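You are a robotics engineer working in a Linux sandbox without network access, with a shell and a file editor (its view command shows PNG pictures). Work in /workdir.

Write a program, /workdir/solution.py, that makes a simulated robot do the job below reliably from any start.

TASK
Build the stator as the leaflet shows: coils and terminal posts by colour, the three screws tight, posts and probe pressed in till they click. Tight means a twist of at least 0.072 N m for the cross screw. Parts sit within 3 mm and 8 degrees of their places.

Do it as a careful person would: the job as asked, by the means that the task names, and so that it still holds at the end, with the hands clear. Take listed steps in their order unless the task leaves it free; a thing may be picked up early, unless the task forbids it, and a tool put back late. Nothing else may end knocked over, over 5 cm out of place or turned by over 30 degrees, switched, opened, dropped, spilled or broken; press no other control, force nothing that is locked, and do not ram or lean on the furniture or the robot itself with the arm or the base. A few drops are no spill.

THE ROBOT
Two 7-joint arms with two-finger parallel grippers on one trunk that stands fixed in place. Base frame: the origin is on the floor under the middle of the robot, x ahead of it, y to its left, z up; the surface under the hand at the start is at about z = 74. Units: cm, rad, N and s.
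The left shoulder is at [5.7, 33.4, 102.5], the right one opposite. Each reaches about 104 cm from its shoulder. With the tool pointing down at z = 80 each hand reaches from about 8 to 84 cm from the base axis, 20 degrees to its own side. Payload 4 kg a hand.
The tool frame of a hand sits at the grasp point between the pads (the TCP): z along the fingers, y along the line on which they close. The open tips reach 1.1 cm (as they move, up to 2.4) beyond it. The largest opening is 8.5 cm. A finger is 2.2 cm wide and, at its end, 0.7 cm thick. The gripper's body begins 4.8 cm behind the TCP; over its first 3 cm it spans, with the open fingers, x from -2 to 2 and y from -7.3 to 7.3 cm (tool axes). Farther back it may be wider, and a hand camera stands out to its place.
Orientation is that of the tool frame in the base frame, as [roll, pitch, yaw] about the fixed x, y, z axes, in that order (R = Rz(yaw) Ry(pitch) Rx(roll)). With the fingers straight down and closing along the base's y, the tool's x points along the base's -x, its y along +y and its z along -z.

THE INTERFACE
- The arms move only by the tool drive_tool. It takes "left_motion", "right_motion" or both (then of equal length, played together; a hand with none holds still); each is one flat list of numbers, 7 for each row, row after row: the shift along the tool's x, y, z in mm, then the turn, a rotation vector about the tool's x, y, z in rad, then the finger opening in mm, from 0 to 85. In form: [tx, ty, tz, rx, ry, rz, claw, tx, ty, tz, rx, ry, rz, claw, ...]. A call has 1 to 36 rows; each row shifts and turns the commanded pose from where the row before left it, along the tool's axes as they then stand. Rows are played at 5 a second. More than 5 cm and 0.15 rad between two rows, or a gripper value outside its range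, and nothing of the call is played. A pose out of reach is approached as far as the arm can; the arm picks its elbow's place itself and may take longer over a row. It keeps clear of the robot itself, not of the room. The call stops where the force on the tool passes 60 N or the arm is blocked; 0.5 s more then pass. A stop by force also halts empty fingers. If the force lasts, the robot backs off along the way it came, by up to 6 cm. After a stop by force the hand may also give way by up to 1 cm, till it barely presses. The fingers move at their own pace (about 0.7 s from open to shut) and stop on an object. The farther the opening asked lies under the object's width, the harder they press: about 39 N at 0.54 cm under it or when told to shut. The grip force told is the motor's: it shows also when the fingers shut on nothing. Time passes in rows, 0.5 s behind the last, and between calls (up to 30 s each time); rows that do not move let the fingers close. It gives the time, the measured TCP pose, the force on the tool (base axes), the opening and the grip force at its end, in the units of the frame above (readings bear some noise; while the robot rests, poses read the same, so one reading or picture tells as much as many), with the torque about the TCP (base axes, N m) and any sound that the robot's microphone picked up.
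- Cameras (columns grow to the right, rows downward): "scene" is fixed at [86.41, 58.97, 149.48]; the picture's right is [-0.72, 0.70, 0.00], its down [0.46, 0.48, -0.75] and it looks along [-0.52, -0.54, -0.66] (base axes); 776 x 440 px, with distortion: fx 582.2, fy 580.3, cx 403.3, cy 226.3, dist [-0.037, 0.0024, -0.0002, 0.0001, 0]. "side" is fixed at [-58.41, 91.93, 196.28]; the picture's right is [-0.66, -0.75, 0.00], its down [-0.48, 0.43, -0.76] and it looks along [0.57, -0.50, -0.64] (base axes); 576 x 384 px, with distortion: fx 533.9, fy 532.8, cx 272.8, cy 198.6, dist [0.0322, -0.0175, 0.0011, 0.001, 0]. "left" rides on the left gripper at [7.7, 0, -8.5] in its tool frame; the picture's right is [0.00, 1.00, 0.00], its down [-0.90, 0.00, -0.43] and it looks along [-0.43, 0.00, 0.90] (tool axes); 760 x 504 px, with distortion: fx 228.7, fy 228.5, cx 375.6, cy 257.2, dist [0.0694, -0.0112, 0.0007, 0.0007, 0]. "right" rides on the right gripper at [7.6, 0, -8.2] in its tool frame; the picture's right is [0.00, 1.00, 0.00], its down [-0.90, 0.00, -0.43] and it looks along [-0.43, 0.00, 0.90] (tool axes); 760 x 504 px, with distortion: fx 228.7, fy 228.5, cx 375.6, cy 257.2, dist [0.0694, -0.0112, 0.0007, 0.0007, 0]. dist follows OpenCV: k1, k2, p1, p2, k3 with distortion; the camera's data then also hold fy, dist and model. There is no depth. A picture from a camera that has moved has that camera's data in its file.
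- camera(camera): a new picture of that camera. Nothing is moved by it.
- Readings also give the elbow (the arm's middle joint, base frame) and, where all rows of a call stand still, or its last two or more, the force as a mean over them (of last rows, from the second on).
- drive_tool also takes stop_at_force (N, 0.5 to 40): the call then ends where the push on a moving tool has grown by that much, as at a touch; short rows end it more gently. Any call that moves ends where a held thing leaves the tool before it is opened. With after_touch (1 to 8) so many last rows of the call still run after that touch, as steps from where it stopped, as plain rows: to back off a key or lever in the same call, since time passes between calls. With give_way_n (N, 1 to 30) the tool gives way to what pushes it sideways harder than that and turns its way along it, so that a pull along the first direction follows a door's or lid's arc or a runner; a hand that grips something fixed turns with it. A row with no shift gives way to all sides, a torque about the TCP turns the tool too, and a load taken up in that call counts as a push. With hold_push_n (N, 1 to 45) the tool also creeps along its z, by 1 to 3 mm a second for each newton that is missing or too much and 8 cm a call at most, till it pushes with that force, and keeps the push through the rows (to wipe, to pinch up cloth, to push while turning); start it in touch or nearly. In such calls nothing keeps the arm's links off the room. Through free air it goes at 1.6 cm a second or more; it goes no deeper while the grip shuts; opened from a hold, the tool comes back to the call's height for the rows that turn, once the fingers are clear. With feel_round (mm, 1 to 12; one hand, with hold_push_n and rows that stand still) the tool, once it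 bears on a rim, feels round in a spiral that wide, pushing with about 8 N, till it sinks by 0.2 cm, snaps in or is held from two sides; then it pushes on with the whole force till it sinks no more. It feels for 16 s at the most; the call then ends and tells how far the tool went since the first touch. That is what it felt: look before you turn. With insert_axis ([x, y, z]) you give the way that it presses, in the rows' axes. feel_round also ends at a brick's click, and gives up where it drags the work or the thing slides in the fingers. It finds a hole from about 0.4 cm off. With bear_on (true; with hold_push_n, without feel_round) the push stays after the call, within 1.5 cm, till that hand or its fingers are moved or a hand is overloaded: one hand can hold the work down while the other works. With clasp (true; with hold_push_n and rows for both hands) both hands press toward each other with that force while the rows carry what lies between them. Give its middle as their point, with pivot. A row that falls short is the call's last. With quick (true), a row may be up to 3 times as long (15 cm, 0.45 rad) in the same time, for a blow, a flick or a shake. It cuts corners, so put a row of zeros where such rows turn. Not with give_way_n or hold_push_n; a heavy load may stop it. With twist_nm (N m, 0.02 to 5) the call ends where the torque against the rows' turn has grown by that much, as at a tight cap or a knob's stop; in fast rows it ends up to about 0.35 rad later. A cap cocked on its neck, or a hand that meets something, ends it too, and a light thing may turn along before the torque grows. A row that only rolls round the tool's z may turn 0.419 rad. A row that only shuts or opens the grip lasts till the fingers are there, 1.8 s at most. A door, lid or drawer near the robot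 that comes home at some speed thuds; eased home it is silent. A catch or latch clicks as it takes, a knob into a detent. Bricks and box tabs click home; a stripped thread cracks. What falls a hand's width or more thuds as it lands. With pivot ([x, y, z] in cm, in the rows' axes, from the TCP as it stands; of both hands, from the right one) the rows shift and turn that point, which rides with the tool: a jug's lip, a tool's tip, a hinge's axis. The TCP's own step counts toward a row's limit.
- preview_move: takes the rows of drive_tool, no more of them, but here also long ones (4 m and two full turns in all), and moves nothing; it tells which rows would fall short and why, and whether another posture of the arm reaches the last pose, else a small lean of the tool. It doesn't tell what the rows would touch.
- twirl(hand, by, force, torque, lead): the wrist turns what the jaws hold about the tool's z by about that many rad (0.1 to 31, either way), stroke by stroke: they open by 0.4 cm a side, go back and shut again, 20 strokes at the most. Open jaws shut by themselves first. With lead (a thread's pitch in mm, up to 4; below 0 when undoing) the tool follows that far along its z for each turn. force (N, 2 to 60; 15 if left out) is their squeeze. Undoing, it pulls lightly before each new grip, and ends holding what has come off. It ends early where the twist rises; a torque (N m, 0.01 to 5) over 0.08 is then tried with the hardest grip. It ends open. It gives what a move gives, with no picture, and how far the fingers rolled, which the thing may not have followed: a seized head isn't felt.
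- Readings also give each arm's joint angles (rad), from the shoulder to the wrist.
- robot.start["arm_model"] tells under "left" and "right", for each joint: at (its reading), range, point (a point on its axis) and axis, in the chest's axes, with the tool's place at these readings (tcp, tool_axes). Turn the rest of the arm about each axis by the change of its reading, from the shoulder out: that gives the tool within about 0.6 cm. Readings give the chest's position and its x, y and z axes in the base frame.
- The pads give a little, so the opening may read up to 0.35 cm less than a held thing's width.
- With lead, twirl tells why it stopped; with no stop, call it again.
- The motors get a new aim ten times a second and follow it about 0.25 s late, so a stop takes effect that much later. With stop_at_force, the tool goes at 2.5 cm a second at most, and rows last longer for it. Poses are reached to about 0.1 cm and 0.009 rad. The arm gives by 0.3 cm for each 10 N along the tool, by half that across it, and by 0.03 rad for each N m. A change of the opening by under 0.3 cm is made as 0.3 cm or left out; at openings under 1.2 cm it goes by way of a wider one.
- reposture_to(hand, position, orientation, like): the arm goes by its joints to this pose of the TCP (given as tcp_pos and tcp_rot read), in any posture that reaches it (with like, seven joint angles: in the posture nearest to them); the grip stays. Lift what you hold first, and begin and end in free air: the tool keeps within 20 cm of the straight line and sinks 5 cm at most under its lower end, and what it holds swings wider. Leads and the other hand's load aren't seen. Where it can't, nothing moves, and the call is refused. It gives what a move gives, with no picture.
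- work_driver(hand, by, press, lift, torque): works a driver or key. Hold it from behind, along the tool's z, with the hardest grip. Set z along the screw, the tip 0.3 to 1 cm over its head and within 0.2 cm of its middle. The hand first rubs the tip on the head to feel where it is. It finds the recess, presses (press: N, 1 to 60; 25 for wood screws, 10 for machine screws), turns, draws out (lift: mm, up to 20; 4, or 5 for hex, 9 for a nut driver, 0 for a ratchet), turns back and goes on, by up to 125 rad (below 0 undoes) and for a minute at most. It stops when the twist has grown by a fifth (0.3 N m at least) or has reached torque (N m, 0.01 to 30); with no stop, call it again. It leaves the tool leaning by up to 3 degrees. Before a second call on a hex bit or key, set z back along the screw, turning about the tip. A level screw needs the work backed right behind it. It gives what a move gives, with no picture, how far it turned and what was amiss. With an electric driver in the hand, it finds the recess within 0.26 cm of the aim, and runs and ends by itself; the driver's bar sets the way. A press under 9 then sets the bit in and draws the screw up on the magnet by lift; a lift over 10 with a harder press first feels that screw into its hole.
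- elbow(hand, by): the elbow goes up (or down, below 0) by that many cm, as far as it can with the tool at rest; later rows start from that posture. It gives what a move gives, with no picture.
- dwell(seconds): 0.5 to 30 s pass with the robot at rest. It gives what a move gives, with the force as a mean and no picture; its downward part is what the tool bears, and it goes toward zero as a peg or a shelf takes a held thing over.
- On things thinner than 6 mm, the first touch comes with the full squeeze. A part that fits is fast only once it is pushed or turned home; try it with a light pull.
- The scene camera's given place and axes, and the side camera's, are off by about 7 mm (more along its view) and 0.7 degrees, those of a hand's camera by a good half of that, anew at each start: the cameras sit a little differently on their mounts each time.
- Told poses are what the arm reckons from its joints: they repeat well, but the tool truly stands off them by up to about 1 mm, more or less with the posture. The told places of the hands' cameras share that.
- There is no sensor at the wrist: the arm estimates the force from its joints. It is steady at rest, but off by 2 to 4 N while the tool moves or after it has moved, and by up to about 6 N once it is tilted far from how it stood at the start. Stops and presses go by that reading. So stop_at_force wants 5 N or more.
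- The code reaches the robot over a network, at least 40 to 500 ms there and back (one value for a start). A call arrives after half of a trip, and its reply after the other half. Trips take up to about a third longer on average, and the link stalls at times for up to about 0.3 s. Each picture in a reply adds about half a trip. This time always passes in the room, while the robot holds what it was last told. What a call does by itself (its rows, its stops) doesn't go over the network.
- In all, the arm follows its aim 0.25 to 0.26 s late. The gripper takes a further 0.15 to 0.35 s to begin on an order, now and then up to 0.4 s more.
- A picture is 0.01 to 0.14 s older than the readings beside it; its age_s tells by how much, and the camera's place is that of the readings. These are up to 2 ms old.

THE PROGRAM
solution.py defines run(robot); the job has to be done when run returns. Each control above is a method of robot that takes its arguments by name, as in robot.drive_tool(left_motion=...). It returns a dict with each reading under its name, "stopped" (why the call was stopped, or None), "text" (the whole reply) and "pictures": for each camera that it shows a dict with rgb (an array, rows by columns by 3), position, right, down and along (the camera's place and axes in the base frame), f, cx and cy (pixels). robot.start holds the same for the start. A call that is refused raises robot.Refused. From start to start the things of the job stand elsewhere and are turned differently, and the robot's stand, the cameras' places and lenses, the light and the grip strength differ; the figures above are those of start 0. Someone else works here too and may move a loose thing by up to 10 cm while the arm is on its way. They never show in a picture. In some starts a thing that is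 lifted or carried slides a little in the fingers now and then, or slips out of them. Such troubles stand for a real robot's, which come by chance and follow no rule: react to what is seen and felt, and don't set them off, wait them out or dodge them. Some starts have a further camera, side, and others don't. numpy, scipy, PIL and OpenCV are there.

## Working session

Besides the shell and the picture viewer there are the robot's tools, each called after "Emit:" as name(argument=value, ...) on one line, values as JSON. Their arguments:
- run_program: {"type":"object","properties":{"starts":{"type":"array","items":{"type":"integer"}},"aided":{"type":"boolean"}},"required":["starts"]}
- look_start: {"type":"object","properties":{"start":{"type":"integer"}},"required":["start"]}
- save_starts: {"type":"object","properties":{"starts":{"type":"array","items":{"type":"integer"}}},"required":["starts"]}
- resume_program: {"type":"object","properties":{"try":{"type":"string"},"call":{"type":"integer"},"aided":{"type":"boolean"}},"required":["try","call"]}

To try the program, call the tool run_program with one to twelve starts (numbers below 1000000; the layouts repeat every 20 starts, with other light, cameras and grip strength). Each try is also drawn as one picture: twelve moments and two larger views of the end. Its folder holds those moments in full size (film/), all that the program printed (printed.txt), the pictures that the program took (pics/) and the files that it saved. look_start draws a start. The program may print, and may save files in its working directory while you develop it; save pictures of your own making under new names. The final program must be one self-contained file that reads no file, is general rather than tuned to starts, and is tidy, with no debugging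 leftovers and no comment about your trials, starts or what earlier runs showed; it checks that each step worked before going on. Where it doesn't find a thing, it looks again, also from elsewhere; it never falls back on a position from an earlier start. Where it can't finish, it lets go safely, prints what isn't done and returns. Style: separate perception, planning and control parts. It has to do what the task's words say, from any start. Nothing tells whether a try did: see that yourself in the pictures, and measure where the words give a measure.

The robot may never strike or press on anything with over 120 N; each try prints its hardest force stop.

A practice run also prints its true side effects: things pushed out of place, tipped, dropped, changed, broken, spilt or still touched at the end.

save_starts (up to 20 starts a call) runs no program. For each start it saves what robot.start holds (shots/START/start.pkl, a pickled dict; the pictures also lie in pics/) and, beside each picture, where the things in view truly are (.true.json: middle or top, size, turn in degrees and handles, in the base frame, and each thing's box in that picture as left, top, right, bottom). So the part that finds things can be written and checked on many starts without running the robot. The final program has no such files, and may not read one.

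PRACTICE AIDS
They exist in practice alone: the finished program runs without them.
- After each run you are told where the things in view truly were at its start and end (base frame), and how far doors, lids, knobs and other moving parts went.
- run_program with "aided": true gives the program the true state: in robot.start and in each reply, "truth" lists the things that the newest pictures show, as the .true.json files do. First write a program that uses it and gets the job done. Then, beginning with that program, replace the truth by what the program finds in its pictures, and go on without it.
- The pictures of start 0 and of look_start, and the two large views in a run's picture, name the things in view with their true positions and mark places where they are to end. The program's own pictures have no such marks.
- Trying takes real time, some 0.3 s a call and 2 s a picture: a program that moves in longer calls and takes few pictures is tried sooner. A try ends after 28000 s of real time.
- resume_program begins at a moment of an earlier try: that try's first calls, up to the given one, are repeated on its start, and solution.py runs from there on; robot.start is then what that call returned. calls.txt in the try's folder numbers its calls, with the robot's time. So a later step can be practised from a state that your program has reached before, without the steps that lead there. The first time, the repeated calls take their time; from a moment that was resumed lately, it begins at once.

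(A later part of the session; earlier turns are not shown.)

```bash
cd /workdir && cat src/40_control.py src/42_lookout.py
```

```text
# ======================================================================================
# Control: the arms' moves
# ======================================================================================

class Rig:
    """The robot's two arms, kept up to date with every reply."""

    def __init__(self, robot):
        self.robot, self.clicks = robot, 0
        chest = frame(np.array(robot.start["chest axes"]).T, robot.start["chest position"])
        self.left, self.right = (Arm(self, name, Kinematics(robot.start["arm_model"][name], chest))
                                 for name in ("left", "right"))
        self.arms = (self.left, self.right)
        for arm in self.arms:
            arm.note(robot.start)
            arm.claw = min(arm.gap, WIDEST)

    def call(self, control, **arguments):
        """Uses a control, counts the clicks that are heard, and notices a load that is gone."""
        try:
            reply = getattr(self.robot, control)(**arguments)
        except self.robot.Refused as refusal:
            raise Refusal(str(refusal)) from refusal
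        self.clicks += bool(re.search(r"heard:.*(snap|click)", reply["text"]))
        for arm in self.arms:
            arm.note(reply)
        for arm in self.arms:
            slipped = f"({arm.name} hand): the held thing left" in (reply["stopped"] or "")
            if arm.load and (slipped or arm.gap < arm.claw + 0.2):
                thing, arm.load = arm.held, None
                raise Lost(thing)
        return reply


class Arm:
    def __init__(self, rig, name, kinematics):
        self.rig, self.name, self.kinematics, self.mount = rig, name, kinematics, Mount()
        self.pose = self.joints = self.force = self.gap = self.claw = None
        self.load = None

    @property
    def other(self):
        return self.rig.right if self is self.rig.left else self.rig.left

    def note(self, reply):
        def reading(key):
            return np.array(reply[f"{self.name}_{key}"], float)

        if f"{self.name}_tcp_pos" in reply:
            self.pose = frame(Rotation.from_euler("xyz", reading("tcp_rot")).as_matrix(), reading("tcp_pos"))
            self.joints, self.force = reading("joint angles"), reading("ft_force")
            self.gap = float(reading("finger_gap"))

    @property
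    def held(self):
        """The load, whose own pose is kept in the tool frame, in the base frame."""
        return Thing(self.load.kind, self.pose @ self.load.pose)

    @property
    def holds_head(self):
        return self.load.kind.peg is not None and self.load.pose[2, 2] < -0.8

    def tool_for(self, pose):
        """The tool's pose that brings the load to a pose."""
        return pose @ inverse(self.load.pose)

    def cover(self):
        """Balls that cover the hand and its load, in the tool frame."""
        loads = [place_balls(self.load.pose, self.load.kind.balls)[0]] if self.load else []
        return np.concatenate([hand_balls(self.gap)] + loads)

    def balls(self):
        return np.r_[self.kinematics.column, self.kinematics.links(self.joints)[0],
                     place_balls(self.pose, self.cover())[0]]

    def look(self):
        picture = self.rig.call("camera", camera=self.name)["pictures"][self.name]
        view = View(picture, self.pose, self.gap, self.mount)
        return view.behind(placed(self.other.pose, hand_solids(self.other.gap)))

    def drive(self, poses, claw=None, **options):
        """Passes through poses, a row for each. Gives the last reply."""
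        if claw is not None:
            self.claw = float(np.clip(claw, 0, WIDEST))
        rows = [[*(10 * (inverse(a) @ b)[:3, 3]), *rotation_between(a, b), 10 * self.claw]
                for a, b in zip([self.pose] + poses, poses)]
        for first in range(0, len(rows), 36):
            motion = [float(value) for row in rows[first:first + 36] for value in row]
            reply = self.rig.call("drive_tool", **{self.name + "_motion": motion}, **options)
            if reply["stopped"]:
                break
        return reply

    def glide(self, goal, pace=3.0, claw=None, **options):
        """Goes in a straight line, by at most pace in a row."""
        length, angle = apart(self.pose, goal)
        return self.drive(between(self.pose, goal, int(max(length / pace, angle / 0.12)) + 1), claw, **options)

    def settle(self, goal, tolerance=0.06):
        """Takes out what is left between the tool's pose and a goal in free air."""
        for _ in range(2):
            length, angle = apart(self.pose, goal)
            if length < tolerance and angle < 0.012:
                break
            self.glide(goal, 1.0)

    def rise(self, height):
        self.glide(raised(self.pose, height), 2.0)

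    def touch(self, tool, first, last, up=UP):
        """Feels its way down between two heights over a tool pose, and gives the height where that ends."""
        if not self.glide(shift(*first * up) @ tool, 1.0, stop_at_force=9)["stopped"]:
            self.settle(shift(*first * up) @ tool)
            self.glide(shift(*last * up) @ tool, 0.15, stop_at_force=6)
        return (self.pose - tool)[:3, 3] @ up

    def push(self, force, rows, **options):
        """Bears straight down with a force."""
        return self.drive([self.pose] * rows, hold_push_n=force, insert_axis=(-self.pose[2, :3]).tolist(), **options)

    def grip(self, claw):
        """Moves the fingers alone and gives the opening that they come to."""
        self.drive([self.pose] * 2, claw)
        return self.gap

    def close_on(self, grasp):
        """Grips hard, and tells whether what the fingers found is as wide as expected."""
        doubt = 0.12 + 0.11 * grasp.width + grasp.slack
        return abs(self.grip(grasp.width - doubt - 0.65) - grasp.width) < doubt

    def hop(self, joints, goal=None, halvings=4):
        """Goes by the joints to a planned posture. A way that is refused is halved, and short bits are driven."""
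        goal = self.kinematics.forward(joints)[2][0] if goal is None else goal
        with warnings.catch_warnings():
            warnings.simplefilter("ignore")
            angles = Rotation.from_matrix(goal[:3, :3]).as_euler("xyz")
        try:
            return self.rig.call("reposture_to", hand=self.name, position=goal[:3, 3].tolist(),
                                 orientation=angles.tolist(), like=joints.tolist())
        except Refusal:
            if not halvings or np.abs(joints - self.joints).max() < 0.3:
                return self.glide(goal, stop_at_force=15)
        reply = self.hop((self.joints + joints) / 2, halvings=halvings - 1)
        return reply if reply["stopped"] else self.hop(joints, goal, halvings - 1)


class Mover:
    """Takes the arms about the bench without touching anything."""

    def __init__(self, rig, scene):
        self.rig, self.scene = rig, scene

    def planner(self, arm, without=None, alone=True):
        """Alone, it plans as if the other arm had made way."""
        balls = arm.other.kinematics.column if alone else arm.other.balls()
        solids = self.scene.solids(without) + self.scene.unseen()
        return Planner(arm.kinematics, arm.joints, Surroundings(self.scene.bench, solids, balls))

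    @staticmethod
    def berth(arm):
        return shift(34, 47 * np.sign(arm.kinematics.shoulder[1]), 105) @ frame(DOWN)

    def is_parked(self, arm):
        return np.linalg.norm((arm.pose - self.berth(arm))[:3, 3]) < 6

    def handiest(self, plans):
        """The best of some plans, or None; it takes time to change arms."""
        return cheapest(replace(plan, cost=plan.cost + 0.3 * (not self.is_parked(plan.arm.other)))
                        for plan in plans if plan)

    def park(self, arm):
        pose = self.berth(arm)
        if not self.is_parked(arm):
            poses = [pose @ turn(z=yaw) for yaw in np.arange(8) * np.pi / 4]
            postures, costs = self.planner(arm).postures(poses)
            self.travel(arm, poses[np.argmin(costs)], postures[np.argmin(costs)])

    def send(self, arm, pose, posture=None):
        """Travels once the other arm has made way."""
        self.park(arm.other)
        self.travel(arm, pose, posture)

    def go_over(self, stance, height):
        if stance is None or not np.isfinite(stance.cost):
            raise Setback("a place is out of reach")
        self.send(stance.arm, raised(stance.tool, height), stance.posture)

    def travel(self, arm, pose, posture=None):
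        """Goes to a pose, straight where that is near and clear, else by the joints."""
        planner = self.planner(arm, alone=False)
        if posture is None:
            (posture,), (cost,) = planner.postures([pose])
            if not np.isfinite(cost):
                raise Setback("a place is out of reach")
        near = apart(arm.pose, pose)[0] < 12 and np.abs(posture - arm.joints).max() < 0.5
        for margin in (1.5 if arm.load else 2.5, 0.8, 0.0):
            route = planner.route(posture, arm.cover(), margin, arm.load and self.scene.risk)
            if (near or route is None) and planner.line_is_clear(arm.pose, pose, arm.cover(), 0.6 * margin):
                self.unhindered(arm.glide(pose))
                break
            if route is not None:
                for joints in route[:-1]:
                    self.unhindered(arm.hop(joints))
                self.unhindered(arm.hop(posture, pose))
                break
        if apart(arm.pose, pose)[0] > 1.5:
            raise Setback(f"the {arm.name} arm finds no way")

    def skim(self, arm, spots):
        """Takes the load straight and level to the first of some spots that has a clear way."""
        planner = self.planner(arm, alone=False)
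        for spot in spots:
            goal = shift(*(spot - arm.held.middle)[:2]) @ arm.pose
            if planner.line_is_clear(arm.pose, goal, arm.cover(), 1.0):
                self.unhindered(arm.glide(goal))
                break

    @staticmethod
    def unhindered(reply):
        if reply["stopped"]:
            raise Setback("a move was stopped: " + reply["stopped"])


SURVEY = ((38, 12), (62, 12), (62, 42), (36, 45))


class Lookout:
    """Takes the hands' cameras to where things can be seen."""

    def __init__(self, mover):
        self.mover, self.rig, self.scene = mover, mover.rig, mover.scene
        self.hint, self.visits, self.inspections = None, Counter(), 0

    def survey(self):
        """Looks over the bench with both hands' cameras and calibrates them."""
        views = []
        for arm in self.rig.arms:
            arm.glide(raised(arm.pose, max(105 - arm.pose[2, 3], 0)), claw=2.0)
        for arm, side in zip(self.rig.arms, (1, -1)):
            for x, y in SURVEY:
                self.mover.send(arm, shift(x, side * y, 105) @ frame(DOWN))
                views.append(arm.look())
            calibrate_colours(views[-4:])
            calibrate_by_pads(views[-4::2])
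        self.scene.things.clear()
        self.scene.find_leaflet(views)
        self.scene.take_in(views, BIG_TO_SMALL)
        housing = self.find(HOUSING)[0]
        for arm in self.rig.arms[::-1]:
            stances = viewpoints(arm, self.mover.planner(arm), housing.middle + 4 * UP, 12)
            close = [self.view_from(stance) for stance in views_all_round(stances, arm.joints[6])]
            housing.pose = calibrate_by_housing(close, housing.pose)
            note("calibrated", arm.name, arm.mount.error, housing.pose[:3, 3], np.degrees(yaw_of(housing.pose)), len(close))
        self.scene.bench, self.scene.surveyed = housing.pose[2, 3], True
        self.scene.find_leaflet(views)

    def view_from(self, stance):
        self.mover.go_over(stance, 0)
        return stance.arm.look()

    def look_at(self, target, depth, side=None):
        """A view down on a point, if possible from one of three sides, else from the handiest."""
        stances = [replace(stance, cost=stance.cost + 10 * (side not in (None, k // 4))) for arm in self.rig.arms
                   for k, stance in enumerate(viewpoints(arm, self.mover.planner(arm), target, depth))]
        return self.view_from(self.mover.handiest(stances))

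    def search(self, kind, looks, enough):
        """Looks about the bench, beginning near the hint, until there is enough of a kind."""
        spots = grid(np.arange(26, 90, 14), np.arange(-70, 71, 14), self.scene.bench)
        spots = spots[self.scene.on_bench(spots, 6) > 0.3]
        hint = spots.mean(0) if self.hint is None else self.hint
        for _ in range(looks):
            if enough():
                return
            spot = min(spots, key=lambda spot: distance(spot, hint) + 45 * self.visits[tuple(spot)])
            self.visits[tuple(spot)] += 1
            try:
                view = self.look_at(spot, 18, sum(self.visits.values()) % 3)
            except Setback:
                continue
            self.scene.take_in([view], [kind, *self.scene.missing()])
            note("searched", kind.name, spot, [(t.middle, round(t.score, 2)) for t in self.scene.loose(kind)])

    def find(self, kind):
        """The things of a kind that lie about; at least one."""
        self.search(kind, 80, lambda: self.scene.loose(kind))
        if not self.scene.loose(kind):
            raise Missing(f"no {kind.name} is to be seen")
        return self.scene.loose(kind)

    def follow(self, thing):
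        """Looks for a thing that has got away."""
        self.hint, self.visits = thing.middle, Counter()
        others = self.scene.loose(thing.kind)[:self.scene.wanted(thing.kind) - 1]
        self.scene.things = [other for other in self.scene.things if other.kind is not thing.kind] + others
        self.search(thing.kind, 8, lambda: thing.kind not in self.scene.missing())

    def confirm(self, view, thing):
        """Finds a thing again in a close view, or else notes where it was expected. Missing things may be there too."""
        found = self.scene.check(view, thing)
        self.scene.take_in([view], self.scene.missing())
        if not found:
            self.hint = thing.middle
        return found

    def inspect(self, thing):
        """Takes a close look at a thing, from another side each time. Tells whether it is there."""
        self.inspections += 1
        return self.confirm(self.look_at(thing.middle, 12, self.inspections % 3), thing)

    def review_housing(self):
        """Looks at the housing from above, once more if it has been moved."""
        for depth in (16, 12):
            if not self.scene.check_housing(self.look_at(self.scene.housing.middle + 4 * UP, depth)):
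                break

    def check_load(self, arm):
        """Sees how a coil or the ring sits in the fingers, and gives the view past it."""
        view, kind = arm.look(), arm.load.kind
        found = in_fingers(view, kind, arm.load.pose)
        note("in hand", kind.name, round(found.share, 2), apply(found.pose, kind.middle) - arm.load.middle, rotation_between(arm.load.pose, found.pose) * 57.3)
        if found.share < 0.35:
            raise Setback(f"the {kind.name} sits badly in the fingers")
        arm.load.pose = found.pose
        note_truth(self.rig, arm.held)
        return view.behind(arm.held.solids)

    def check_housing(self, view):
        old = self.scene.housing.pose
        if self.scene.check_housing(view):
            raise Setback("the housing has been moved")
        note("housing", (self.scene.housing.pose - old)[:3, 3], self.scene.ring and self.scene.ring.pose[:2, 3])

    def check_seat(self, arm, kind, seat):
        """Looks at a part just let go at its seat. Gives None if it lies there, else the pose that it has."""
        for side in (None, 0, 1, 2):
            try:
                view = arm.look() if side is None else self.look_at(self.scene.housing.middle + 5 * UP, 10, side)
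            except Setback:
                continue
            self.scene.check_housing(view.behind(placed(self.scene.housing.pose @ seat, kind.solids)))
            pose = self.scene.housing.pose @ seat
            found = in_seat(view, kind, pose)
            off = inverse(pose) @ found.pose
            note("seated", round(found.share, 2), apply(off, kind.middle) - kind.middle, rotation_between(pose, found.pose) * 57.3)
            note_truth(self.rig, Thing(kind, pose))
            if found.share > 0.5:
                height, tilt = apply(off, kind.middle)[2] - kind.middle[2], angle_between(off[:3, 2], UP)
                slack = 1 if kind is RING else 2
                return None if height < 0.45 * slack and tilt < 0.06 * slack else found.pose
        raise Lost(Thing(kind, self.scene.housing.pose @ seat))
```

```bash
cd /workdir && cat src/44_handler.py
```

```text
class Handler:
    """Takes things up, passes them from hand to hand and sets them down."""

    def __init__(self, lookout):
        self.lookout, self.mover, self.rig, self.scene = lookout, lookout.mover, lookout.rig, lookout.scene
        self.homes, self.meeting = {}, None

    def plan_transfer(self, things, goals, into=None):
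        """The best way to bring one of some things to one of some goals, by either arm, or None."""
        plans = []
        for arm, thing in itertools.product(self.rig.arms, things):
            planner, shoulder = self.mover.planner(arm, thing), arm.kinematics.shoulder
            picks = (plan_picks(arm, planner, thing, any_grasps(thing, shoulder))
                     or plan_picks(arm, planner, thing, end_grasps(thing, shoulder)))
            plans.append(plan_placing(picks[:12], self.mover.planner(arm, into or thing), goals))
        return self.mover.handiest(plans)

    def spare_poses(self, thing, rest):
        """Poses for a thing on free bench, where both arms reach well and have room."""
        spots = self.scene.free_spots(4)
        reach = np.max([distance(spots, arm.kinematics.shoulder) for arm in self.rig.arms], 0)
        costs = (3 * ramp(np.abs(reach - 52), 6, 30) + ramp(room_from(self.scene.solids(), spots + 4 * UP), 14, 3)
                 + 0.5 * self.scene.risk(spots) + 0.01 * distance(spots, thing.middle))
        poses = np.array([upright(*spot, yaw) @ rest for spot in spots[np.argsort(costs)[::3]]
                          for yaw in np.arange(6) * np.pi / 3])
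        return poses[self.scene.has_room(thing.kind, poses)][:30]

    def pick(self, plan):
        """Takes a thing up. Gives False, with the hand empty, if it isn't as it was planned to be."""
        arm, thing, grasp = plan.arm, plan.thing, plan.grasp
        planned = thing.pose @ grasp.tool
        arm.grip(grasp.opening)
        self.mover.send(arm, raised(planned, HOVER), plan.first)
        if not self.lookout.confirm(arm.look(), thing):
            note("NOT THERE", thing.kind.name, thing.middle)
            return False
        tool = thing.pose @ grasp.tool
        length, angle = apart(planned, tool)
        note("pick", thing.kind.name, arm.name, thing.middle, round(thing.score, 2), np.round([length, angle, grasp.width, grasp.cost], 2), len(thing.tried))
        as_planned = length < 2 and angle < 0.3 and plan_picks(arm, self.mover.planner(arm, thing), thing, [grasp])
        thing.tried += (tool,)
        if not as_planned:
            return False
        self.homes.setdefault(thing.kind, thing.pose)
        self.take(arm, thing, grasp)
        self.scene.things.remove(thing)
        self.lift(arm)
        return True

    def lift(self, arm):
        """Lifts the load. From a risky place it is first taken, low down, to a safer one."""
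        arm.rise(2)
        spots = arm.held.middle + np.concatenate([[0 * UP]] + [circle(radius, 12, 0) for radius in (5, 10, 15)])
        risks = self.scene.risk(spots + (HOVER - 2) * UP) + 0.03 * distance(spots, spots[0])
        self.mover.skim(arm, [spots[k] for k in np.argsort(risks)[:8] if risks[k] < risks[0] - 0.3])
        arm.rise(HOVER - 2)

    def take(self, arm, thing, grasp):
        """Goes down to a thing from above it and grips it."""
        tool = thing.pose @ grasp.tool
        arm.glide(raised(tool, HOVER - 1))
        if grasp.low:
            arm.glide(tool @ shift(z=-4.5), 1.5)
            height = arm.touch(tool, 0.8, -0.7, -tool[:3, 2])
            if grasp.sidle and height < 0.35:
                way = unit(tool[:3, 0] * [1, 1, 0]) * np.sign(apply(inverse(grasp.tool), thing.kind.middle)[0])
                arm.glide(shift(*grasp.sidle * way) @ arm.pose, 0.1, stop_at_force=6)
        else:
            if not arm.glide(tool, 1.0, stop_at_force=9)["stopped"]:
                arm.settle(tool)
            height = arm.pose[2, 3] - tool[2, 3]
        gripped = height < 0.35 and arm.close_on(grasp)
        note("gripped", gripped, round(height, 2), arm.gap, arm.force)
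        if not gripped:
            arm.grip(grasp.opening)
            arm.glide(tool @ shift(z=-4.5), 1.5)
            arm.glide(raised(tool, HOVER))
            raise Setback(f"the {thing.kind.name} couldn't be gripped")
        offset = (inverse(tool) @ arm.pose)[:3, 3] * [1, 0, not grasp.low]
        arm.load = Thing(thing.kind, shift(*-offset) @ inverse(grasp.tool))

    @staticmethod
    def let_go(arm, play):
        arm.load = None
        arm.grip(arm.gap + play)

    def put_down(self, arm, poses):
        """Sets the load down on the bench in the best of some poses. Tells whether any is in reach."""
        tools = [arm.tool_for(pose) for pose in poses]
        stance = tools and plan_stance(arm, self.mover.planner(arm), tools, arm.gap + 1, HOVER)
        if not stance or not np.isfinite(stance.cost):
            return False
        self.mover.go_over(stance, HOVER)
        height = arm.touch(stance.tool, 1.2, -0.6)
        note("put down", round(height, 2), arm.held.middle)
        if height > 0.9:
            arm.rise(HOVER - height)
            raise Setback(f"something is in the way of the {arm.load.kind.name}")
        thing, by_head = Thing(arm.load.kind, stance.tool @ arm.load.pose, views=4), arm.holds_head
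        self.let_go(arm, 1.1)
        arm.glide(arm.pose @ shift(z=-3), 1.5)
        arm.glide(raised(stance.tool, HOVER))
        if by_head:
            self.lookout.follow(thing)
        else:
            self.scene.things.append(thing)
        return True

    def set_aside(self, arm):
        """Lays the load down on free bench."""
        if arm.load.kind is SCREWDRIVER and arm.holds_head:
            arm = self.pass_back(arm)
        for rest in restings(arm.load.kind, arm.holds_head):
            if self.put_down(arm, self.spare_poses(arm.held, rest)):
                return
        raise Setback(f"there is no room for the {arm.load.kind.name}")

    def shed(self, arm):
        """Lowers the load as it is held, if possible over free bench, and lets go. Gives the thing."""
        spots = self.scene.free_spots(5)
        with contextlib.suppress(Refusal):
            self.mover.skim(arm, spots[np.argsort(distance(spots, arm.held.middle))[:60:5]])
        arm.glide(raised(arm.pose, self.scene.bench - arm.pose[2, 3]), 0.5, stop_at_force=6)
        thing = arm.held
        self.let_go(arm, 1.5)
        arm.rise(HOVER)
        return thing

    def move(self, thing, poses):
        """Tries to move a thing to one of some poses on the bench. Tells whether a way for that is known."""
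        plan = self.plan_transfer([thing], poses)
        if plan and self.pick(plan) and not self.put_down(plan.arm, [poses[plan.goal]]):
            self.set_aside(plan.arm)
        return plan is not None

    def restage(self, things):
        """Moves one of some things to where both hands can get at it, standing a coil up if that can be done."""
        def moved(thing):
            rests = restings(thing.kind, thing.kind.peg and thing.stands)
            return any(self.move(thing, self.spare_poses(thing, rest)) for rest in rests)

        if not any(moved(thing) for thing in things):
            thing = things[self.lookout.inspections % len(things)]
            if self.lookout.inspect(thing) and not moved(thing):
                thing.tried = ()
                if not (thing.kind.peg and thing.stands):
                    self.drag(thing)

    def drag(self, thing):
        """Draws a thing that can't be gripped where it lies into the open, with shut fingertips on top of it."""
        balls = place_balls(thing.pose, thing.kind.balls)[0]
        tops = balls[:, :3] + balls[:, 3:] * UP
        top, others = tops[tops[:, 2] > tops[:, 2].max() - 0.1].mean(0), self.scene.solids(thing)
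        ways = circle(3.0, 36, 0)
        room = sum(np.minimum(room_from(others, balls[:, :3] + part * ways[:, None]).min(1), 5) for part in (0.4, 1))
        way = ways[np.argmax(room - 0.3 * self.scene.risk(top + ways) - 0.02 * np.linalg.norm(top + ways, axis=1))]
        stances = (self.mover.handiest(plan_poke(arm, self.mover.planner(arm, thing), top + part * way,
                                                 fingertip(0) * UP, 0, 4, np.arctan2(way[1], way[0]))
                                       for arm in self.rig.arms) for part in (0, 0.15, 0.25))
        stance = next(filter(None, stances), None)
        self.mover.go_over(stance, 4)
        arm = stance.arm
        arm.grip(0)
        height = arm.touch(stance.tool, 1.5, self.scene.bench - top[2] - 0.3)
        if top[2] + height < self.scene.bench + 0.25:
            self.scene.marks.append(replace(thing))
        else:
            arm.glide(shift(*way - 0.1 * UP) @ arm.pose, 1.0)
        note("dragged", thing.kind.name, thing.middle, round(height, 2), way, arm.pose[:3, 3] - stance.tool[:3, 3], arm.force)
        arm.rise(HOVER)
        self.lookout.inspect(thing)

    def free_hands(self):
        """Draws the hands up out of whatever they were at, and empties them."""
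        for arm in self.rig.arms:
            if arm.pose[2, 2] < -0.5 and arm.pose[2, 3] < 103:
                arm.rise(4)
        for arm in self.rig.arms:
            if arm.load:
                self.set_aside(arm)

    def take_by_head(self, kind, holds):
        """Gets a peg into a hand by one of some (arm, head grasp), and gives that arm.

        A lying peg is stood up by the other hand; one that lies awkwardly is first laid elsewhere.
        """
        if not holds:
            raise Setback(f"no hand reaches the place for the {kind.name}")
        bearable = min(head.cost for _, head in holds) + 3
        for _ in range(8):
            things = self.lookout.find(kind)
            options = [(pick, head) for thing in things for arm, head in holds
                       for pick in self.plan_first_grip(thing, arm, head)[:1]]
            plan, head = min(options, key=lambda option: option[0].cost, default=(None, None))
            if not plan or plan.cost > bearable:
                self.restage(things)
                bearable = np.inf
            elif self.pick(plan):
                return plan.arm if plan.thing.stands else self.pass_on(plan.arm, head)
        raise Setback(f"the {kind.name} couldn't be picked up")

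    def plan_first_grip(self, thing, arm, head):
        """The picks by which a peg can come into a head grasp of an arm."""
        if thing.stands:
            return plan_picks(arm, self.mover.planner(arm, thing), thing, spun(head))
        grasps = [replace(grasp, cost=grasp.cost + head.cost)
                  for grasp in waist_grasps(thing, arm.other.kinematics.shoulder)]
        return plan_picks(arm.other, self.mover.planner(arm.other, thing), thing, grasps)

    def meeting_spots(self):
        """Places in the air, each with its risk."""
        spots = np.array([(x, y, self.scene.bench + z) for x in (36, 44, 51, 58) for y in (-22, -11, 0, 11, 22)
                          for z in (9, 13.5, 16.5, 21)])
        return np.c_[spots, self.scene.risk(spots)]

    def pass_on(self, giver, head):
        """Stands a peg up and lets the other hand take it by the head. Gives that arm."""
        taker, kind = giver.other, giver.load.kind
        waist = Grasp(inverse(giver.load.pose), giver.gap, giver.gap + 1.4, slack=0.1)
        meeting = self.meeting = plan_meeting(giver, self.mover.planner(giver), taker, self.mover.planner(taker),
                                              kind, waist, head, self.meeting_spots())
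        if not meeting:
            raise Setback("the hands find no place to meet")
        self.mover.go_over(meeting.level, 0)
        taker.grip(head.opening)
        self.mover.travel(taker, raised(meeting.above.tool, HOVER), meeting.above.posture)
        self.hand_over(giver, taker, head, giver.held.pose @ inverse(meeting.pose) @ meeting.above.tool)
        return taker

    def pass_back(self, giver):
        """Undoes the last handover, though the peg may have slid since. Gives the arm that then holds it."""
        taker, meeting = giver.other, self.meeting
        tool = giver.tool_for(meeting.pose)
        tool = raised(tool, max(meeting.above.tool[2, 3] - tool[2, 3], 0))
        self.mover.send(giver, tool, meeting.above.posture)
        giver.settle(tool)
        taker.grip(meeting.waist.opening)
        waiting = meeting.level.tool @ shift(z=-BACK_OFF)
        self.mover.travel(taker, waiting, taker.kinematics.solve(waiting, meeting.level.posture)[0][0])
        self.hand_over(giver, taker, meeting.waist, meeting.level.tool)
        return taker

    def hand_over(self, giver, taker, grasp, tool):
        """The taker, which waits short of a tool pose, goes there and takes the giver's load by a grasp."""
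        waiting = taker.pose
        taker.glide(tool @ shift(z=-BACK_OFF), 1.5)
        met = taker.glide(tool, 0.6, stop_at_force=7)["stopped"]
        if not met:
            taker.settle(tool)
        pose = inverse(taker.pose) @ giver.held.pose
        if met or not taker.close_on(grasp):
            note("HANDOVER FAILED", met, taker.gap)
            taker.grip(grasp.opening)
            taker.glide(waiting, 1.5)
            raise Setback("the handover failed")
        note("taker gap", taker.gap, taker.force, giver.force)
        pose[1, 3] = 0
        back_off = HOVER if giver.holds_head else BACK_OFF
        taker.load = Thing(giver.load.kind, pose)
        self.let_go(giver, 1.2)
        giver.glide(giver.pose @ shift(z=-back_off), 1.5)
```

```bash
cd /workdir && cat src/50_job.py; cat dev/hooks.py dev/build.py
```

```text
# ======================================================================================
# The job
# ======================================================================================

TRIES = 8
PRESS_FORCES = (20, 28, 36, 45)
TIGHT, THREAD_TURN, THREAD_LENGTH = 0.15, 38.0, 0.5


def nudge(count):
    """Nothing at the first try, then small shifts to all sides."""
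    return shift(*polar(0.13 * min(count, 1), 2.4 * count))


class Job:
    """The leaflet's steps. Each can be begun anew after a setback."""

    def __init__(self, robot):
        self.rig, self.scene = Rig(robot), Scene()
        self.mover = Mover(self.rig, self.scene)
        self.lookout = Lookout(self.mover)
        self.handler = Handler(self.lookout)
        self.pegs, self.clicks_before, self.turned = {}, {}, Counter()

    def steps(self):
        steps = [("finding the parts", self.lookout.survey)]
        steps += [(f"{colour} coils", partial(self.fit_coils, colour)) for colour in POCKETS]
        steps.append(("ring", self.fit_ring))
        steps += [(f"screw {k}", partial(self.fit_screw, hole)) for k, hole in enumerate(SCREW_HOLES, 1)]
        steps += [(f"tightening screw {k}", partial(self.tighten, hole)) for k, hole in enumerate(SCREW_HOLES, 1)]
        steps.append(("laying the screwdriver down", self.lay_driver_down))
        steps += [(hole.kind.name, partial(self.fit_till_click, hole)) for hole in CLICK_HOLES]
        return steps + [("putting the screwdriver back", self.put_back_driver)]

    def attempt(self, name, work):
        """Tells whether a step gets done within its tries."""
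        for _ in range(TRIES):
            try:
                work()
                return True
            except Setback as setback:
                print(f"{name}: {setback}")
                note("SETBACK", name, setback)
                self.recover(setback)
                if isinstance(setback, Missing):
                    break
        return False

    def recover(self, setback):
        """Empties the hands and looks at what may have changed."""
        lost = None
        for count in range(5):
            lost = setback.thing if isinstance(setback, Lost) else lost
            try:
                for arm in self.rig.arms:
                    if arm.load and count > 1:
                        lost = self.handler.shed(arm)
                self.handler.free_hands()
                if lost:
                    self.lookout.follow(lost)
                if self.scene.loose(HOUSING):
                    self.lookout.review_housing()
                return
            except Setback as another:
                note("SETBACK in recovery", another)
                setback = another

    def finish(self):
        """Lets go of what is still held, low over the bench if there's no better way, and clears the hands."""
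        for arm in self.rig.arms:
            with contextlib.suppress(Setback):
                if arm.load:
                    self.handler.shed(arm)
        for arm in self.rig.arms:
            with contextlib.suppress(Setback):
                self.mover.park(arm)

    # ---- Coils and ring ----

    def fit_coils(self, colour):
        seats = [upright(0, 0, COIL_SEAT, angle) for angle in POCKETS[colour]]
        while self.scene.wanted(COILS[colour]):
            free = [seat for seat in seats if not any(np.allclose(seat, part.pose) for part in self.scene.fitted)]
            self.set_in(COILS[colour], free, self.lower_coil)

    def fit_ring(self):
        if self.scene.wanted(RING):
            self.set_in(RING, [shift(z=PILLAR_TOP)], self.lower_ring)

    def bring(self, kind, seats):
        """Holds a part above one of its seats. One that has toppled or is out of the way is set up anew first."""
        for _ in range(8):
            things, housing = self.lookout.find(kind), self.scene.housing
            goals = [housing.pose @ seat for seat in seats]
            plan = self.handler.plan_transfer([thing for thing in things if thing.stands], goals, housing)
            if not plan:
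                self.handler.restage(things)
            elif self.handler.pick(plan):
                self.mover.send(plan.arm, raised(plan.arm.tool_for(goals[plan.goal]), HOVER), plan.last)
                return plan
        raise Setback(f"the {kind.name} couldn't be picked up")

    def set_in(self, kind, seats, lower):
        """Lowers a part into a seat and sees that it lies there, even if it fell; else it is lifted and tried again."""
        plan = self.bring(kind, seats)
        arm, seat = plan.arm, seats[plan.goal]
        for count in range(7):
            above = raised(arm.tool_for(self.scene.housing.pose @ seat), HOVER)
            with contextlib.suppress(Lost):
                self.lookout.check_housing(self.lookout.check_load(arm))
                if lower(arm, self.scene.housing.pose @ seat @ nudge(count)):
                    self.handler.let_go(arm, 0.5)
            if not arm.load:
                arm.rise(above[2, 3] - arm.pose[2, 3])
                found = self.lookout.check_seat(arm, kind, seat)
                self.scene.fitted.append(Thing(kind, seat))
                if found is None:
                    return
                grasp = replace(plan.grasp, opening=plan.grasp.width + 0.8)
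                arm.grip(grasp.opening)
                self.mover.send(arm, raised(found @ grasp.tool, HOVER))
                self.handler.take(arm, Thing(kind, found), grasp)
                self.scene.fitted.pop()
            arm.rise(above[2, 3] - arm.pose[2, 3])
        raise Setback(f"the {kind.name} won't go into its place")

    @staticmethod
    def lower_coil(arm, pose):
        """Tells whether it gets into its pocket. A fingertip may meet the next coil; then it falls the last bit."""
        entry, tool = arm.tool_for(pose @ shift(x=-0.1)), arm.tool_for(pose @ shift(x=0.03))
        arm.glide(raised(entry, HOVER - 1))
        arm.settle(raised(entry, HOVER - 1))
        arm.glide(raised(entry, 1.75), 0.5, stop_at_force=8)
        note("entered", (arm.pose - entry)[:3, 3], arm.force)
        if arm.pose[2, 3] - tool[2, 3] > 2.05:
            return False
        arm.glide(raised(tool, 1.7), 0.3, stop_at_force=8)
        arm.glide(raised(tool, -0.3), 0.3, stop_at_force=7)
        note("lowered", (arm.pose - tool)[:3, 3], arm.force)
        return True

    @staticmethod
    def lower_ring(arm, pose):
        """Tells whether it gets down over the coils' pins."""
        height = arm.touch(arm.tool_for(pose), 1.5, -0.3)
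        note("lowered", (arm.pose - arm.tool_for(pose))[:3, 3], arm.force)
        return height < 0.5

    # ---- Screws, posts and probe ----

    def insert(self, hole):
        """Stands a peg in its hole. One that slips away right above may have fallen in."""
        peg, holds = hole.kind.peg, []
        hover = max(hole.depth, peg.length - peg.neck) + 2
        for arm, lean in itertools.product(self.rig.arms, rad([0, 8, -8, 16, -16])):
            head = head_grasp(peg, lean)
            tools = [self.scene.seat(hole) @ grasp.tool for grasp in spun(head)]
            cost = head.cost + plan_stance(arm, self.mover.planner(arm), tools, head.width + 0.6, hover).cost
            holds += [(arm, replace(head, cost=cost))] if np.isfinite(cost) else []
        arm = self.handler.take_by_head(hole.kind, holds)
        tools = [self.scene.seat(hole) @ grasp.tool for grasp in spun(Grasp(inverse(arm.load.pose), 0, 0), 24)]
        stance = plan_stance(arm, self.mover.planner(arm), tools, arm.gap + 0.6, hover)
        self.clicks_before[hole] = self.rig.clicks
        try:
            self.mover.go_over(stance, hover)
            self.find_hole(arm, hole, hover)
            self.handler.let_go(arm, 0.6)
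        except Lost as lost:
            if distance(lost.thing.middle, self.scene.seat(hole)[:3, 3]) > 4:
                raise
        self.pegs[hole] = Thing(hole.kind, inverse(self.scene.housing.pose) @ self.scene.seat(hole))
        self.scene.fitted.append(self.pegs[hole])
        arm.rise(max(stance.tool[2, 3] + hover - arm.pose[2, 3], 0))

    def find_hole(self, arm, hole, hover):
        for count in range(4):
            self.lookout.check_housing(arm.look().behind(arm.held.solids))
            note_truth(self.rig, arm.held)
            seat = self.scene.seat(hole) @ nudge(count)
            tool = arm.tool_for(along(UP, seat[:3, 3], arm.held.pose[:3, 0]))
            if self.lower_peg(arm, tool, hole.depth):
                return
            arm.rise(tool[2, 3] + hover - arm.pose[2, 3])
        raise Setback(f"the {hole.kind.name} won't go into its hole")

    @staticmethod
    def lower_peg(arm, tool, depth):
        """Tells whether it comes to bear deep in its hole, at once or after feeling round."""
        height = arm.touch(tool, depth + 0.6, -0.8)
        note("inserted", (arm.pose - tool)[:3, 3], arm.force)
        if height < 0.27:
            return height > -0.7
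        felt = arm.push(8, 3, feel_round=4)["stopped"] or ""
        height = arm.pose[2, 3] - tool[2, 3]
        note("felt", (arm.pose - tool)[:3, 3], arm.force)
        return (-0.7 < height < depth - (0.15 if "held from two sides" in felt else 0.45)
                and distance(arm.pose[:3, 3], tool[:3, 3]) < 0.55)

    def finger_on(self, hole):
        """Sets shut fingertips on the head of a peg, which is first put into its hole. Gives the arm."""
        if hole not in self.pegs:
            self.insert(hole)
        top, proud = apply(self.scene.seat(hole), hole.kind.peg.length * UP), 0.15
        stance = self.mover.handiest(plan_poke(arm, self.mover.planner(arm), top + proud * UP, fingertip(0) * UP, 0,
                                               hole.depth + 2) for arm in self.rig.arms)
        self.mover.go_over(stance, hole.depth + 2)
        stance.arm.grip(0)
        height = stance.arm.touch(stance.tool, hole.depth + 0.3, -0.9) + proud
        note("head at", hole.kind.name, round(height, 2), stance.arm.force, round(stance.cost, 2))
        if height < -0.55:
            self.scene.fitted.remove(self.pegs.pop(hole))
            raise Lost(Thing(hole.kind, self.scene.seat(hole)))
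        return stance.arm

    def fit_screw(self, hole):
        self.finger_on(hole).rise(3)

    def fit_till_click(self, hole):
        arm = self.finger_on(hole)
        for force in PRESS_FORCES:
            if self.rig.clicks == self.clicks_before[hole]:
                arm.push(force, 12, give_way_n=2)
                note("pushed", force, arm.pose[:3, 3], arm.force)
        arm.rise(3)
        if self.rig.clicks == self.clicks_before[hole]:
            raise Setback(f"the {hole.kind.name} didn't click")

    # ---- The screwdriver ----

    def head_of(self, hole):
        """The top of a screw, as far as it has been driven."""
        sunk = THREAD_LENGTH * min(self.turned[hole] / THREAD_TURN, 1)
        return apply(self.scene.housing.pose, hole.tip + (PILLAR_TOP + SCREW.length - sunk) * UP)

    def take_driver(self, holes):
        """Gets the driver into the hand that can hold it most upright over some screws."""
        head, holds = head_grasp(DRIVER, 0), []
        for arm in self.rig.arms:
            cost = max(plan_poke(arm, self.mover.planner(arm), self.head_of(hole), inverse(head.tool)[:3, 3],
                                 head.width, 2.5).cost for hole in holes)
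            holds += [(arm, replace(head, cost=cost))] if np.isfinite(cost) else []
        return self.handler.take_by_head(SCREWDRIVER, holds)

    def gauge_driver(self, arm):
        """Finds the driver's tip over free bench, and sets the driver straight where it has tipped in the grip."""
        spots = self.scene.free_spots(5)
        costs = (distance(spots, arm.pose[:3, 3]) + 12 * self.scene.risk(spots)
                 + 3 * np.maximum(distance(spots, arm.kinematics.shoulder) - 62, 0))
        for spot in spots[np.argsort(costs)[:60:12]]:
            stance = plan_poke(arm, self.mover.planner(arm), spot, arm.load.pose[:3, 3], arm.gap, 3)
            if np.isfinite(stance.cost):
                self.mover.go_over(stance, 3)
                if self.find_tip(arm, spot) and (abs(arm.load.pose[0, 3]) < 0.8 or self.find_tip(arm, spot, True)):
                    return
        raise Setback("the screwdriver's tip can't be made out")

    @staticmethod
    def find_tip(arm, spot, straighten=False):
        """Finds the tip's depth by touch and its offset by sight. While it rests, the hand can move over it."""
        height = arm.touch(shift(*spot - arm.held.pose[:3, 3]) @ arm.pose, 1.5, -1.5)
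        arm.load.pose = shift(z=height) @ arm.load.pose
        if straighten:
            goal = arm.pose @ shift(x=arm.load.pose[0, 3])
            arm.drive([arm.pose] * 2 + between(arm.pose, goal, 8) + [goal] * 2, hold_push_n=8)
            arm.load.pose = shift(z=arm.load.pose[2, 3]) @ frame(DOWN)
        arm.rise(3)
        found = bit_in_view(arm.look(), arm.load.pose)
        note("bit", round(height, 2), round(found.share, 2), found.pose[:3, 3], arm.gap)
        if found.share > 0.65:
            arm.load.pose = found.pose
        return found.share > 0.65 and abs(height) < 1.3

    def set_driver_on(self, arm, hole):
        """Holds the driver's tip just over a screw's head."""
        tip = arm.load.pose[:3, 3]
        stance = plan_poke(arm, self.mover.planner(arm), self.head_of(hole), tip, arm.gap, 2.5)
        self.mover.go_over(stance, 2.5)
        self.lookout.check_housing(arm.look().behind(arm.held.solids))
        tool = shift(*(self.head_of(hole) + 0.6 * UP - apply(stance.tool, tip))) @ stance.tool
        arm.glide(tool, 1.0)
        arm.settle(tool)
        note("aim", arm.held.pose[:3, 3], "lean", round(np.degrees(angle_between(arm.pose[:3, 2], -UP)), 1), arm.joints)
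        note_truth(self.rig, Thing(SCREWS, self.scene.seat(hole)))

    def drive_screw(self, arm, hole):
        """Tells whether the screw has twice in a row resisted the twist."""
        resisted = 0
        for _ in range(8):
            reply = self.rig.call("work_driver", hand=arm.name, by=60, press=10, lift=4, torque=TIGHT)
            self.turned[hole] += reply.get("turned") or 0
            resisted = resisted + 1 if "twist" in (reply["stopped"] or "") else 0
            if resisted == 2 or reply["stopped"] and not resisted:
                break
        arm.rise(2)
        return resisted == 2

    def driver_hand(self):
        """The arm that holds the driver ready for work, or None."""
        return next((arm for arm in self.rig.arms if arm.load and arm.load.kind is SCREWDRIVER and arm.holds_head),
                    None)

    def tighten(self, hole):
        """A screw that resists before it has been run down is tried a second time, with the driver set on anew."""
        if not self.driver_hand():
            self.handler.free_hands()
            self.take_driver(SCREW_HOLES[SCREW_HOLES.index(hole):])
        arm, proofs = self.driver_hand(), 0
        for _ in range(8):
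            self.gauge_driver(arm)
            self.set_driver_on(arm, hole)
            if self.drive_screw(arm, hole):
                proofs += 1
                if proofs == 2 or self.turned[hole] > 0.6 * THREAD_TURN:
                    return
        raise Setback("the screw doesn't get tight")

    def lay_driver_down(self):
        if self.driver_hand():
            self.handler.put_down(self.handler.pass_back(self.driver_hand()), [self.handler.homes[SCREWDRIVER]])
        self.handler.free_hands()

    def put_back_driver(self):
        home = Thing(SCREWDRIVER, self.handler.homes[SCREWDRIVER])
        for _ in range(6):
            driver = self.lookout.find(SCREWDRIVER)[0]
            if not self.lookout.inspect(driver):
                continue
            angle = angle_between(driver.pose[:3, 2], home.pose[:3, 2])
            note("driver home", round(distance(driver.middle, home.middle), 2), round(angle, 2))
            if distance(driver.middle, home.middle) < 3.5 and angle < 0.35:
                return
            if not self.handler.move(driver, [home.pose]):
                self.handler.restage([driver])
        raise Setback("the screwdriver isn't back in its place")


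def run(robot):
    job = Job(robot)
    steps = job.steps()
    steps = restore(job, steps)
    while steps and job.attempt(*steps[0]):
        steps.pop(0)
        checkpoint(job, steps)
    job.finish()
    print("Not done: " + ", ".join(name for name, _ in steps) if steps else "The stator is built.")


import pickle as _pickle
np.set_printoptions(precision=2, suppress=True, linewidth=200)
_count = [0, 0, 0.0]
_log = open("log.txt", "w", buffering=1)
_hops = open("hops.txt", "w", buffering=1)
def note(*a): print(f"[{_count[1]} t={_count[2]:.0f} v{_count[0]}]", *a, file=_log)
_call = Rig.call
def _logged(self, control, **arguments):
    _before = _count[2], np.abs(getattr(self, arguments["hand"]).joints - arguments["like"]).max() if control == "reposture_to" else 0
    try:
        reply = _call(self, control, **arguments)
    except Refusal as e:
        note(f"   {control} REFUSED {str(e)[:24]}", arguments.get("hand"), np.array(arguments.get("like", [])), *[a.joints for a in self.arms])
        raise
    except Lost as e:
        _count[1] += 1; note("   LOST in", control, e.thing.kind.name, e.thing.middle, [a.gap for a in self.arms])
        raise
    _count[1] += 1; _count[2] = reply.get("clock") or _count[2]
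    self.last = reply
    if control == "reposture_to":
        a = getattr(self, arguments["hand"])
        print(_count[1], round(_count[2] - _before[0], 1), round(_before[1], 2), round(np.abs(a.joints - arguments["like"]).max(), 2), a.load and a.load.kind.name, a.pose[:3, 3], file=_hops)
    extra = [l for l in reply["text"].splitlines() if l.strip() and not re.match(r"(clock|left_|right_|chest|(left|right) joints allow)", l)]
    extra = [l for l in extra if not reply["stopped"] or reply["stopped"] not in l]
    if control != "camera" and (reply["stopped"] or extra):
        note(f"   {control}: {str(reply['stopped']).split('; the commanded')[0]} | {' '.join(extra)[:420]}")
    return reply
Rig.call = _logged
_look = Arm.look
def _saving(self):
    view = _look(self)
    _count[0] += 1
    r = self.rig.last
    pic = dict(r["pictures"][self.name])
    pic["rgb"] = cv2.imencode(".png", pic["rgb"])[1]
    hands = [(view.tool, view.gap), (self.other.pose, self.other.gap)]
    _pickle.dump(dict(pic=pic, hands=hands, error=self.mount.error.copy(), gains=self.mount.gains, truth=r.get("truth"), arm=self.name, joints=[a.joints for a in self.rig.arms], call=_count[1]), open(f"v{_count[0]:03d}.pkl", "wb"))
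    return view
Arm.look = _saving
_KINDS = {k.name: k for k in [LEAFLET, *BIG_TO_SMALL]}
_STATE = None
def _plain(t): return t and {**t.__dict__, "kind": t.kind.name}
def _thing(d): return d and Thing(**{**d, "kind": _KINDS[d["kind"]]})
_HOLES = SCREW_HOLES + CLICK_HOLES
def note_truth(rig, thing):
    ts = [t for t in rig.last.get("truth") or [] if thing.kind.name.split()[-1] in t["name"] and distance(t["centre"], thing.middle) < 3]
    if ts:
        t = min(ts, key=lambda t: np.linalg.norm(t["centre"] - thing.middle))
        note("   truth", t["name"], np.array(t["centre"]) - thing.middle, "tilt", t["tilt"])
def checkpoint(job, steps=()):
    sc, h = job.scene, job.handler
    m = h.meeting and {**h.meeting.__dict__, **{k: {**getattr(h.meeting, k).__dict__} for k in ("waist", "level", "head", "above")}}
    for k in ("level", "above") if m else (): m[k]["arm"] = m[k]["arm"].name
    state = dict(things=[_plain(t) for t in sc.things], fitted=[_plain(t) for t in sc.fitted], bare=np.packbits(sc.bare), bench=sc.bench, count=_count[:],
                 arms=[dict(error=a.mount.error, gains=a.mount.gains, readings=a.mount.readings[-8:], load=_plain(a.load), claw=a.claw) for a in job.rig.arms],
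                 left=len(steps), pegs={_HOLES.index(k): sc.fitted.index(v) for k, v in job.pegs.items()}, turned={_HOLES.index(k): v for k, v in job.turned.items()},
                 homes={k.name: v for k, v in h.homes.items()}, meeting=m)
    _pickle.dump(state, open(f"cp_{_count[1]}.pkl", "wb"))
    note("CHECKPOINT next:", steps[0][0] if steps else "-")
def restore(job, steps):
    if not _STATE: return steps
    import base64, zlib
    state = _pickle.loads(zlib.decompress(base64.b64decode(_STATE))); sc = job.scene
    sc.things, sc.fitted = [[_thing(d) for d in state[k]] for k in ("things", "fitted")]
    sc.bare = np.unpackbits(state["bare"])[:sc.bare.size].reshape(sc.bare.shape).astype(bool); sc.bench = state["bench"]; sc.surveyed = True
    _count[1:] = state["count"][1:]
    for a, d in zip(job.rig.arms, state["arms"]):
        a.mount.error, a.mount.gains, a.mount.readings, a.load, a.claw = d["error"], d["gains"], d["readings"], _thing(d["load"]), d["claw"]
    job.pegs = {_HOLES[k]: sc.fitted[v] for k, v in state.get("pegs", {}).items()}
    job.turned.update({_HOLES[k]: v for k, v in state.get("turned", {}).items()})
    job.handler.homes = {_KINDS[k]: v for k, v in state.get("homes", {}).items()}
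    m = state.get("meeting")
    if m:
        for k in ("level", "above"): m[k] = Stance(**{**m[k], "arm": getattr(job.rig, m[k]["arm"])})
        job.handler.meeting = Meeting(**{**m, "waist": Grasp(**m["waist"]), "head": Grasp(**m["head"])})
    return steps[len(steps) - state.get("left", len(steps) - len(sc.fitted) - 1):]
"""build.py dev [extra.py ...] [cp=runs/X/cp_N.pkl] | final: writes solution.py"""
import sys,glob,base64,zlib
mode=sys.argv[1]
files=sorted(glob.glob('/workdir/src/*.py'))
if mode=='dev': files+=['/workdir/dev/hooks.py']+[a for a in sys.argv[2:] if a.endswith('.py')]
text=''.join(open(f).read() for f in files)
for a in sys.argv[2:]:
    if a.startswith('cp='): text+='_STATE = %r\n'%base64.b64encode(zlib.compress(open(a[3:],'rb').read()))
compile(text,'solution.py','exec')
open('/workdir/solution.py','w').write(text)
print(len(text.splitlines()),'lines')
```

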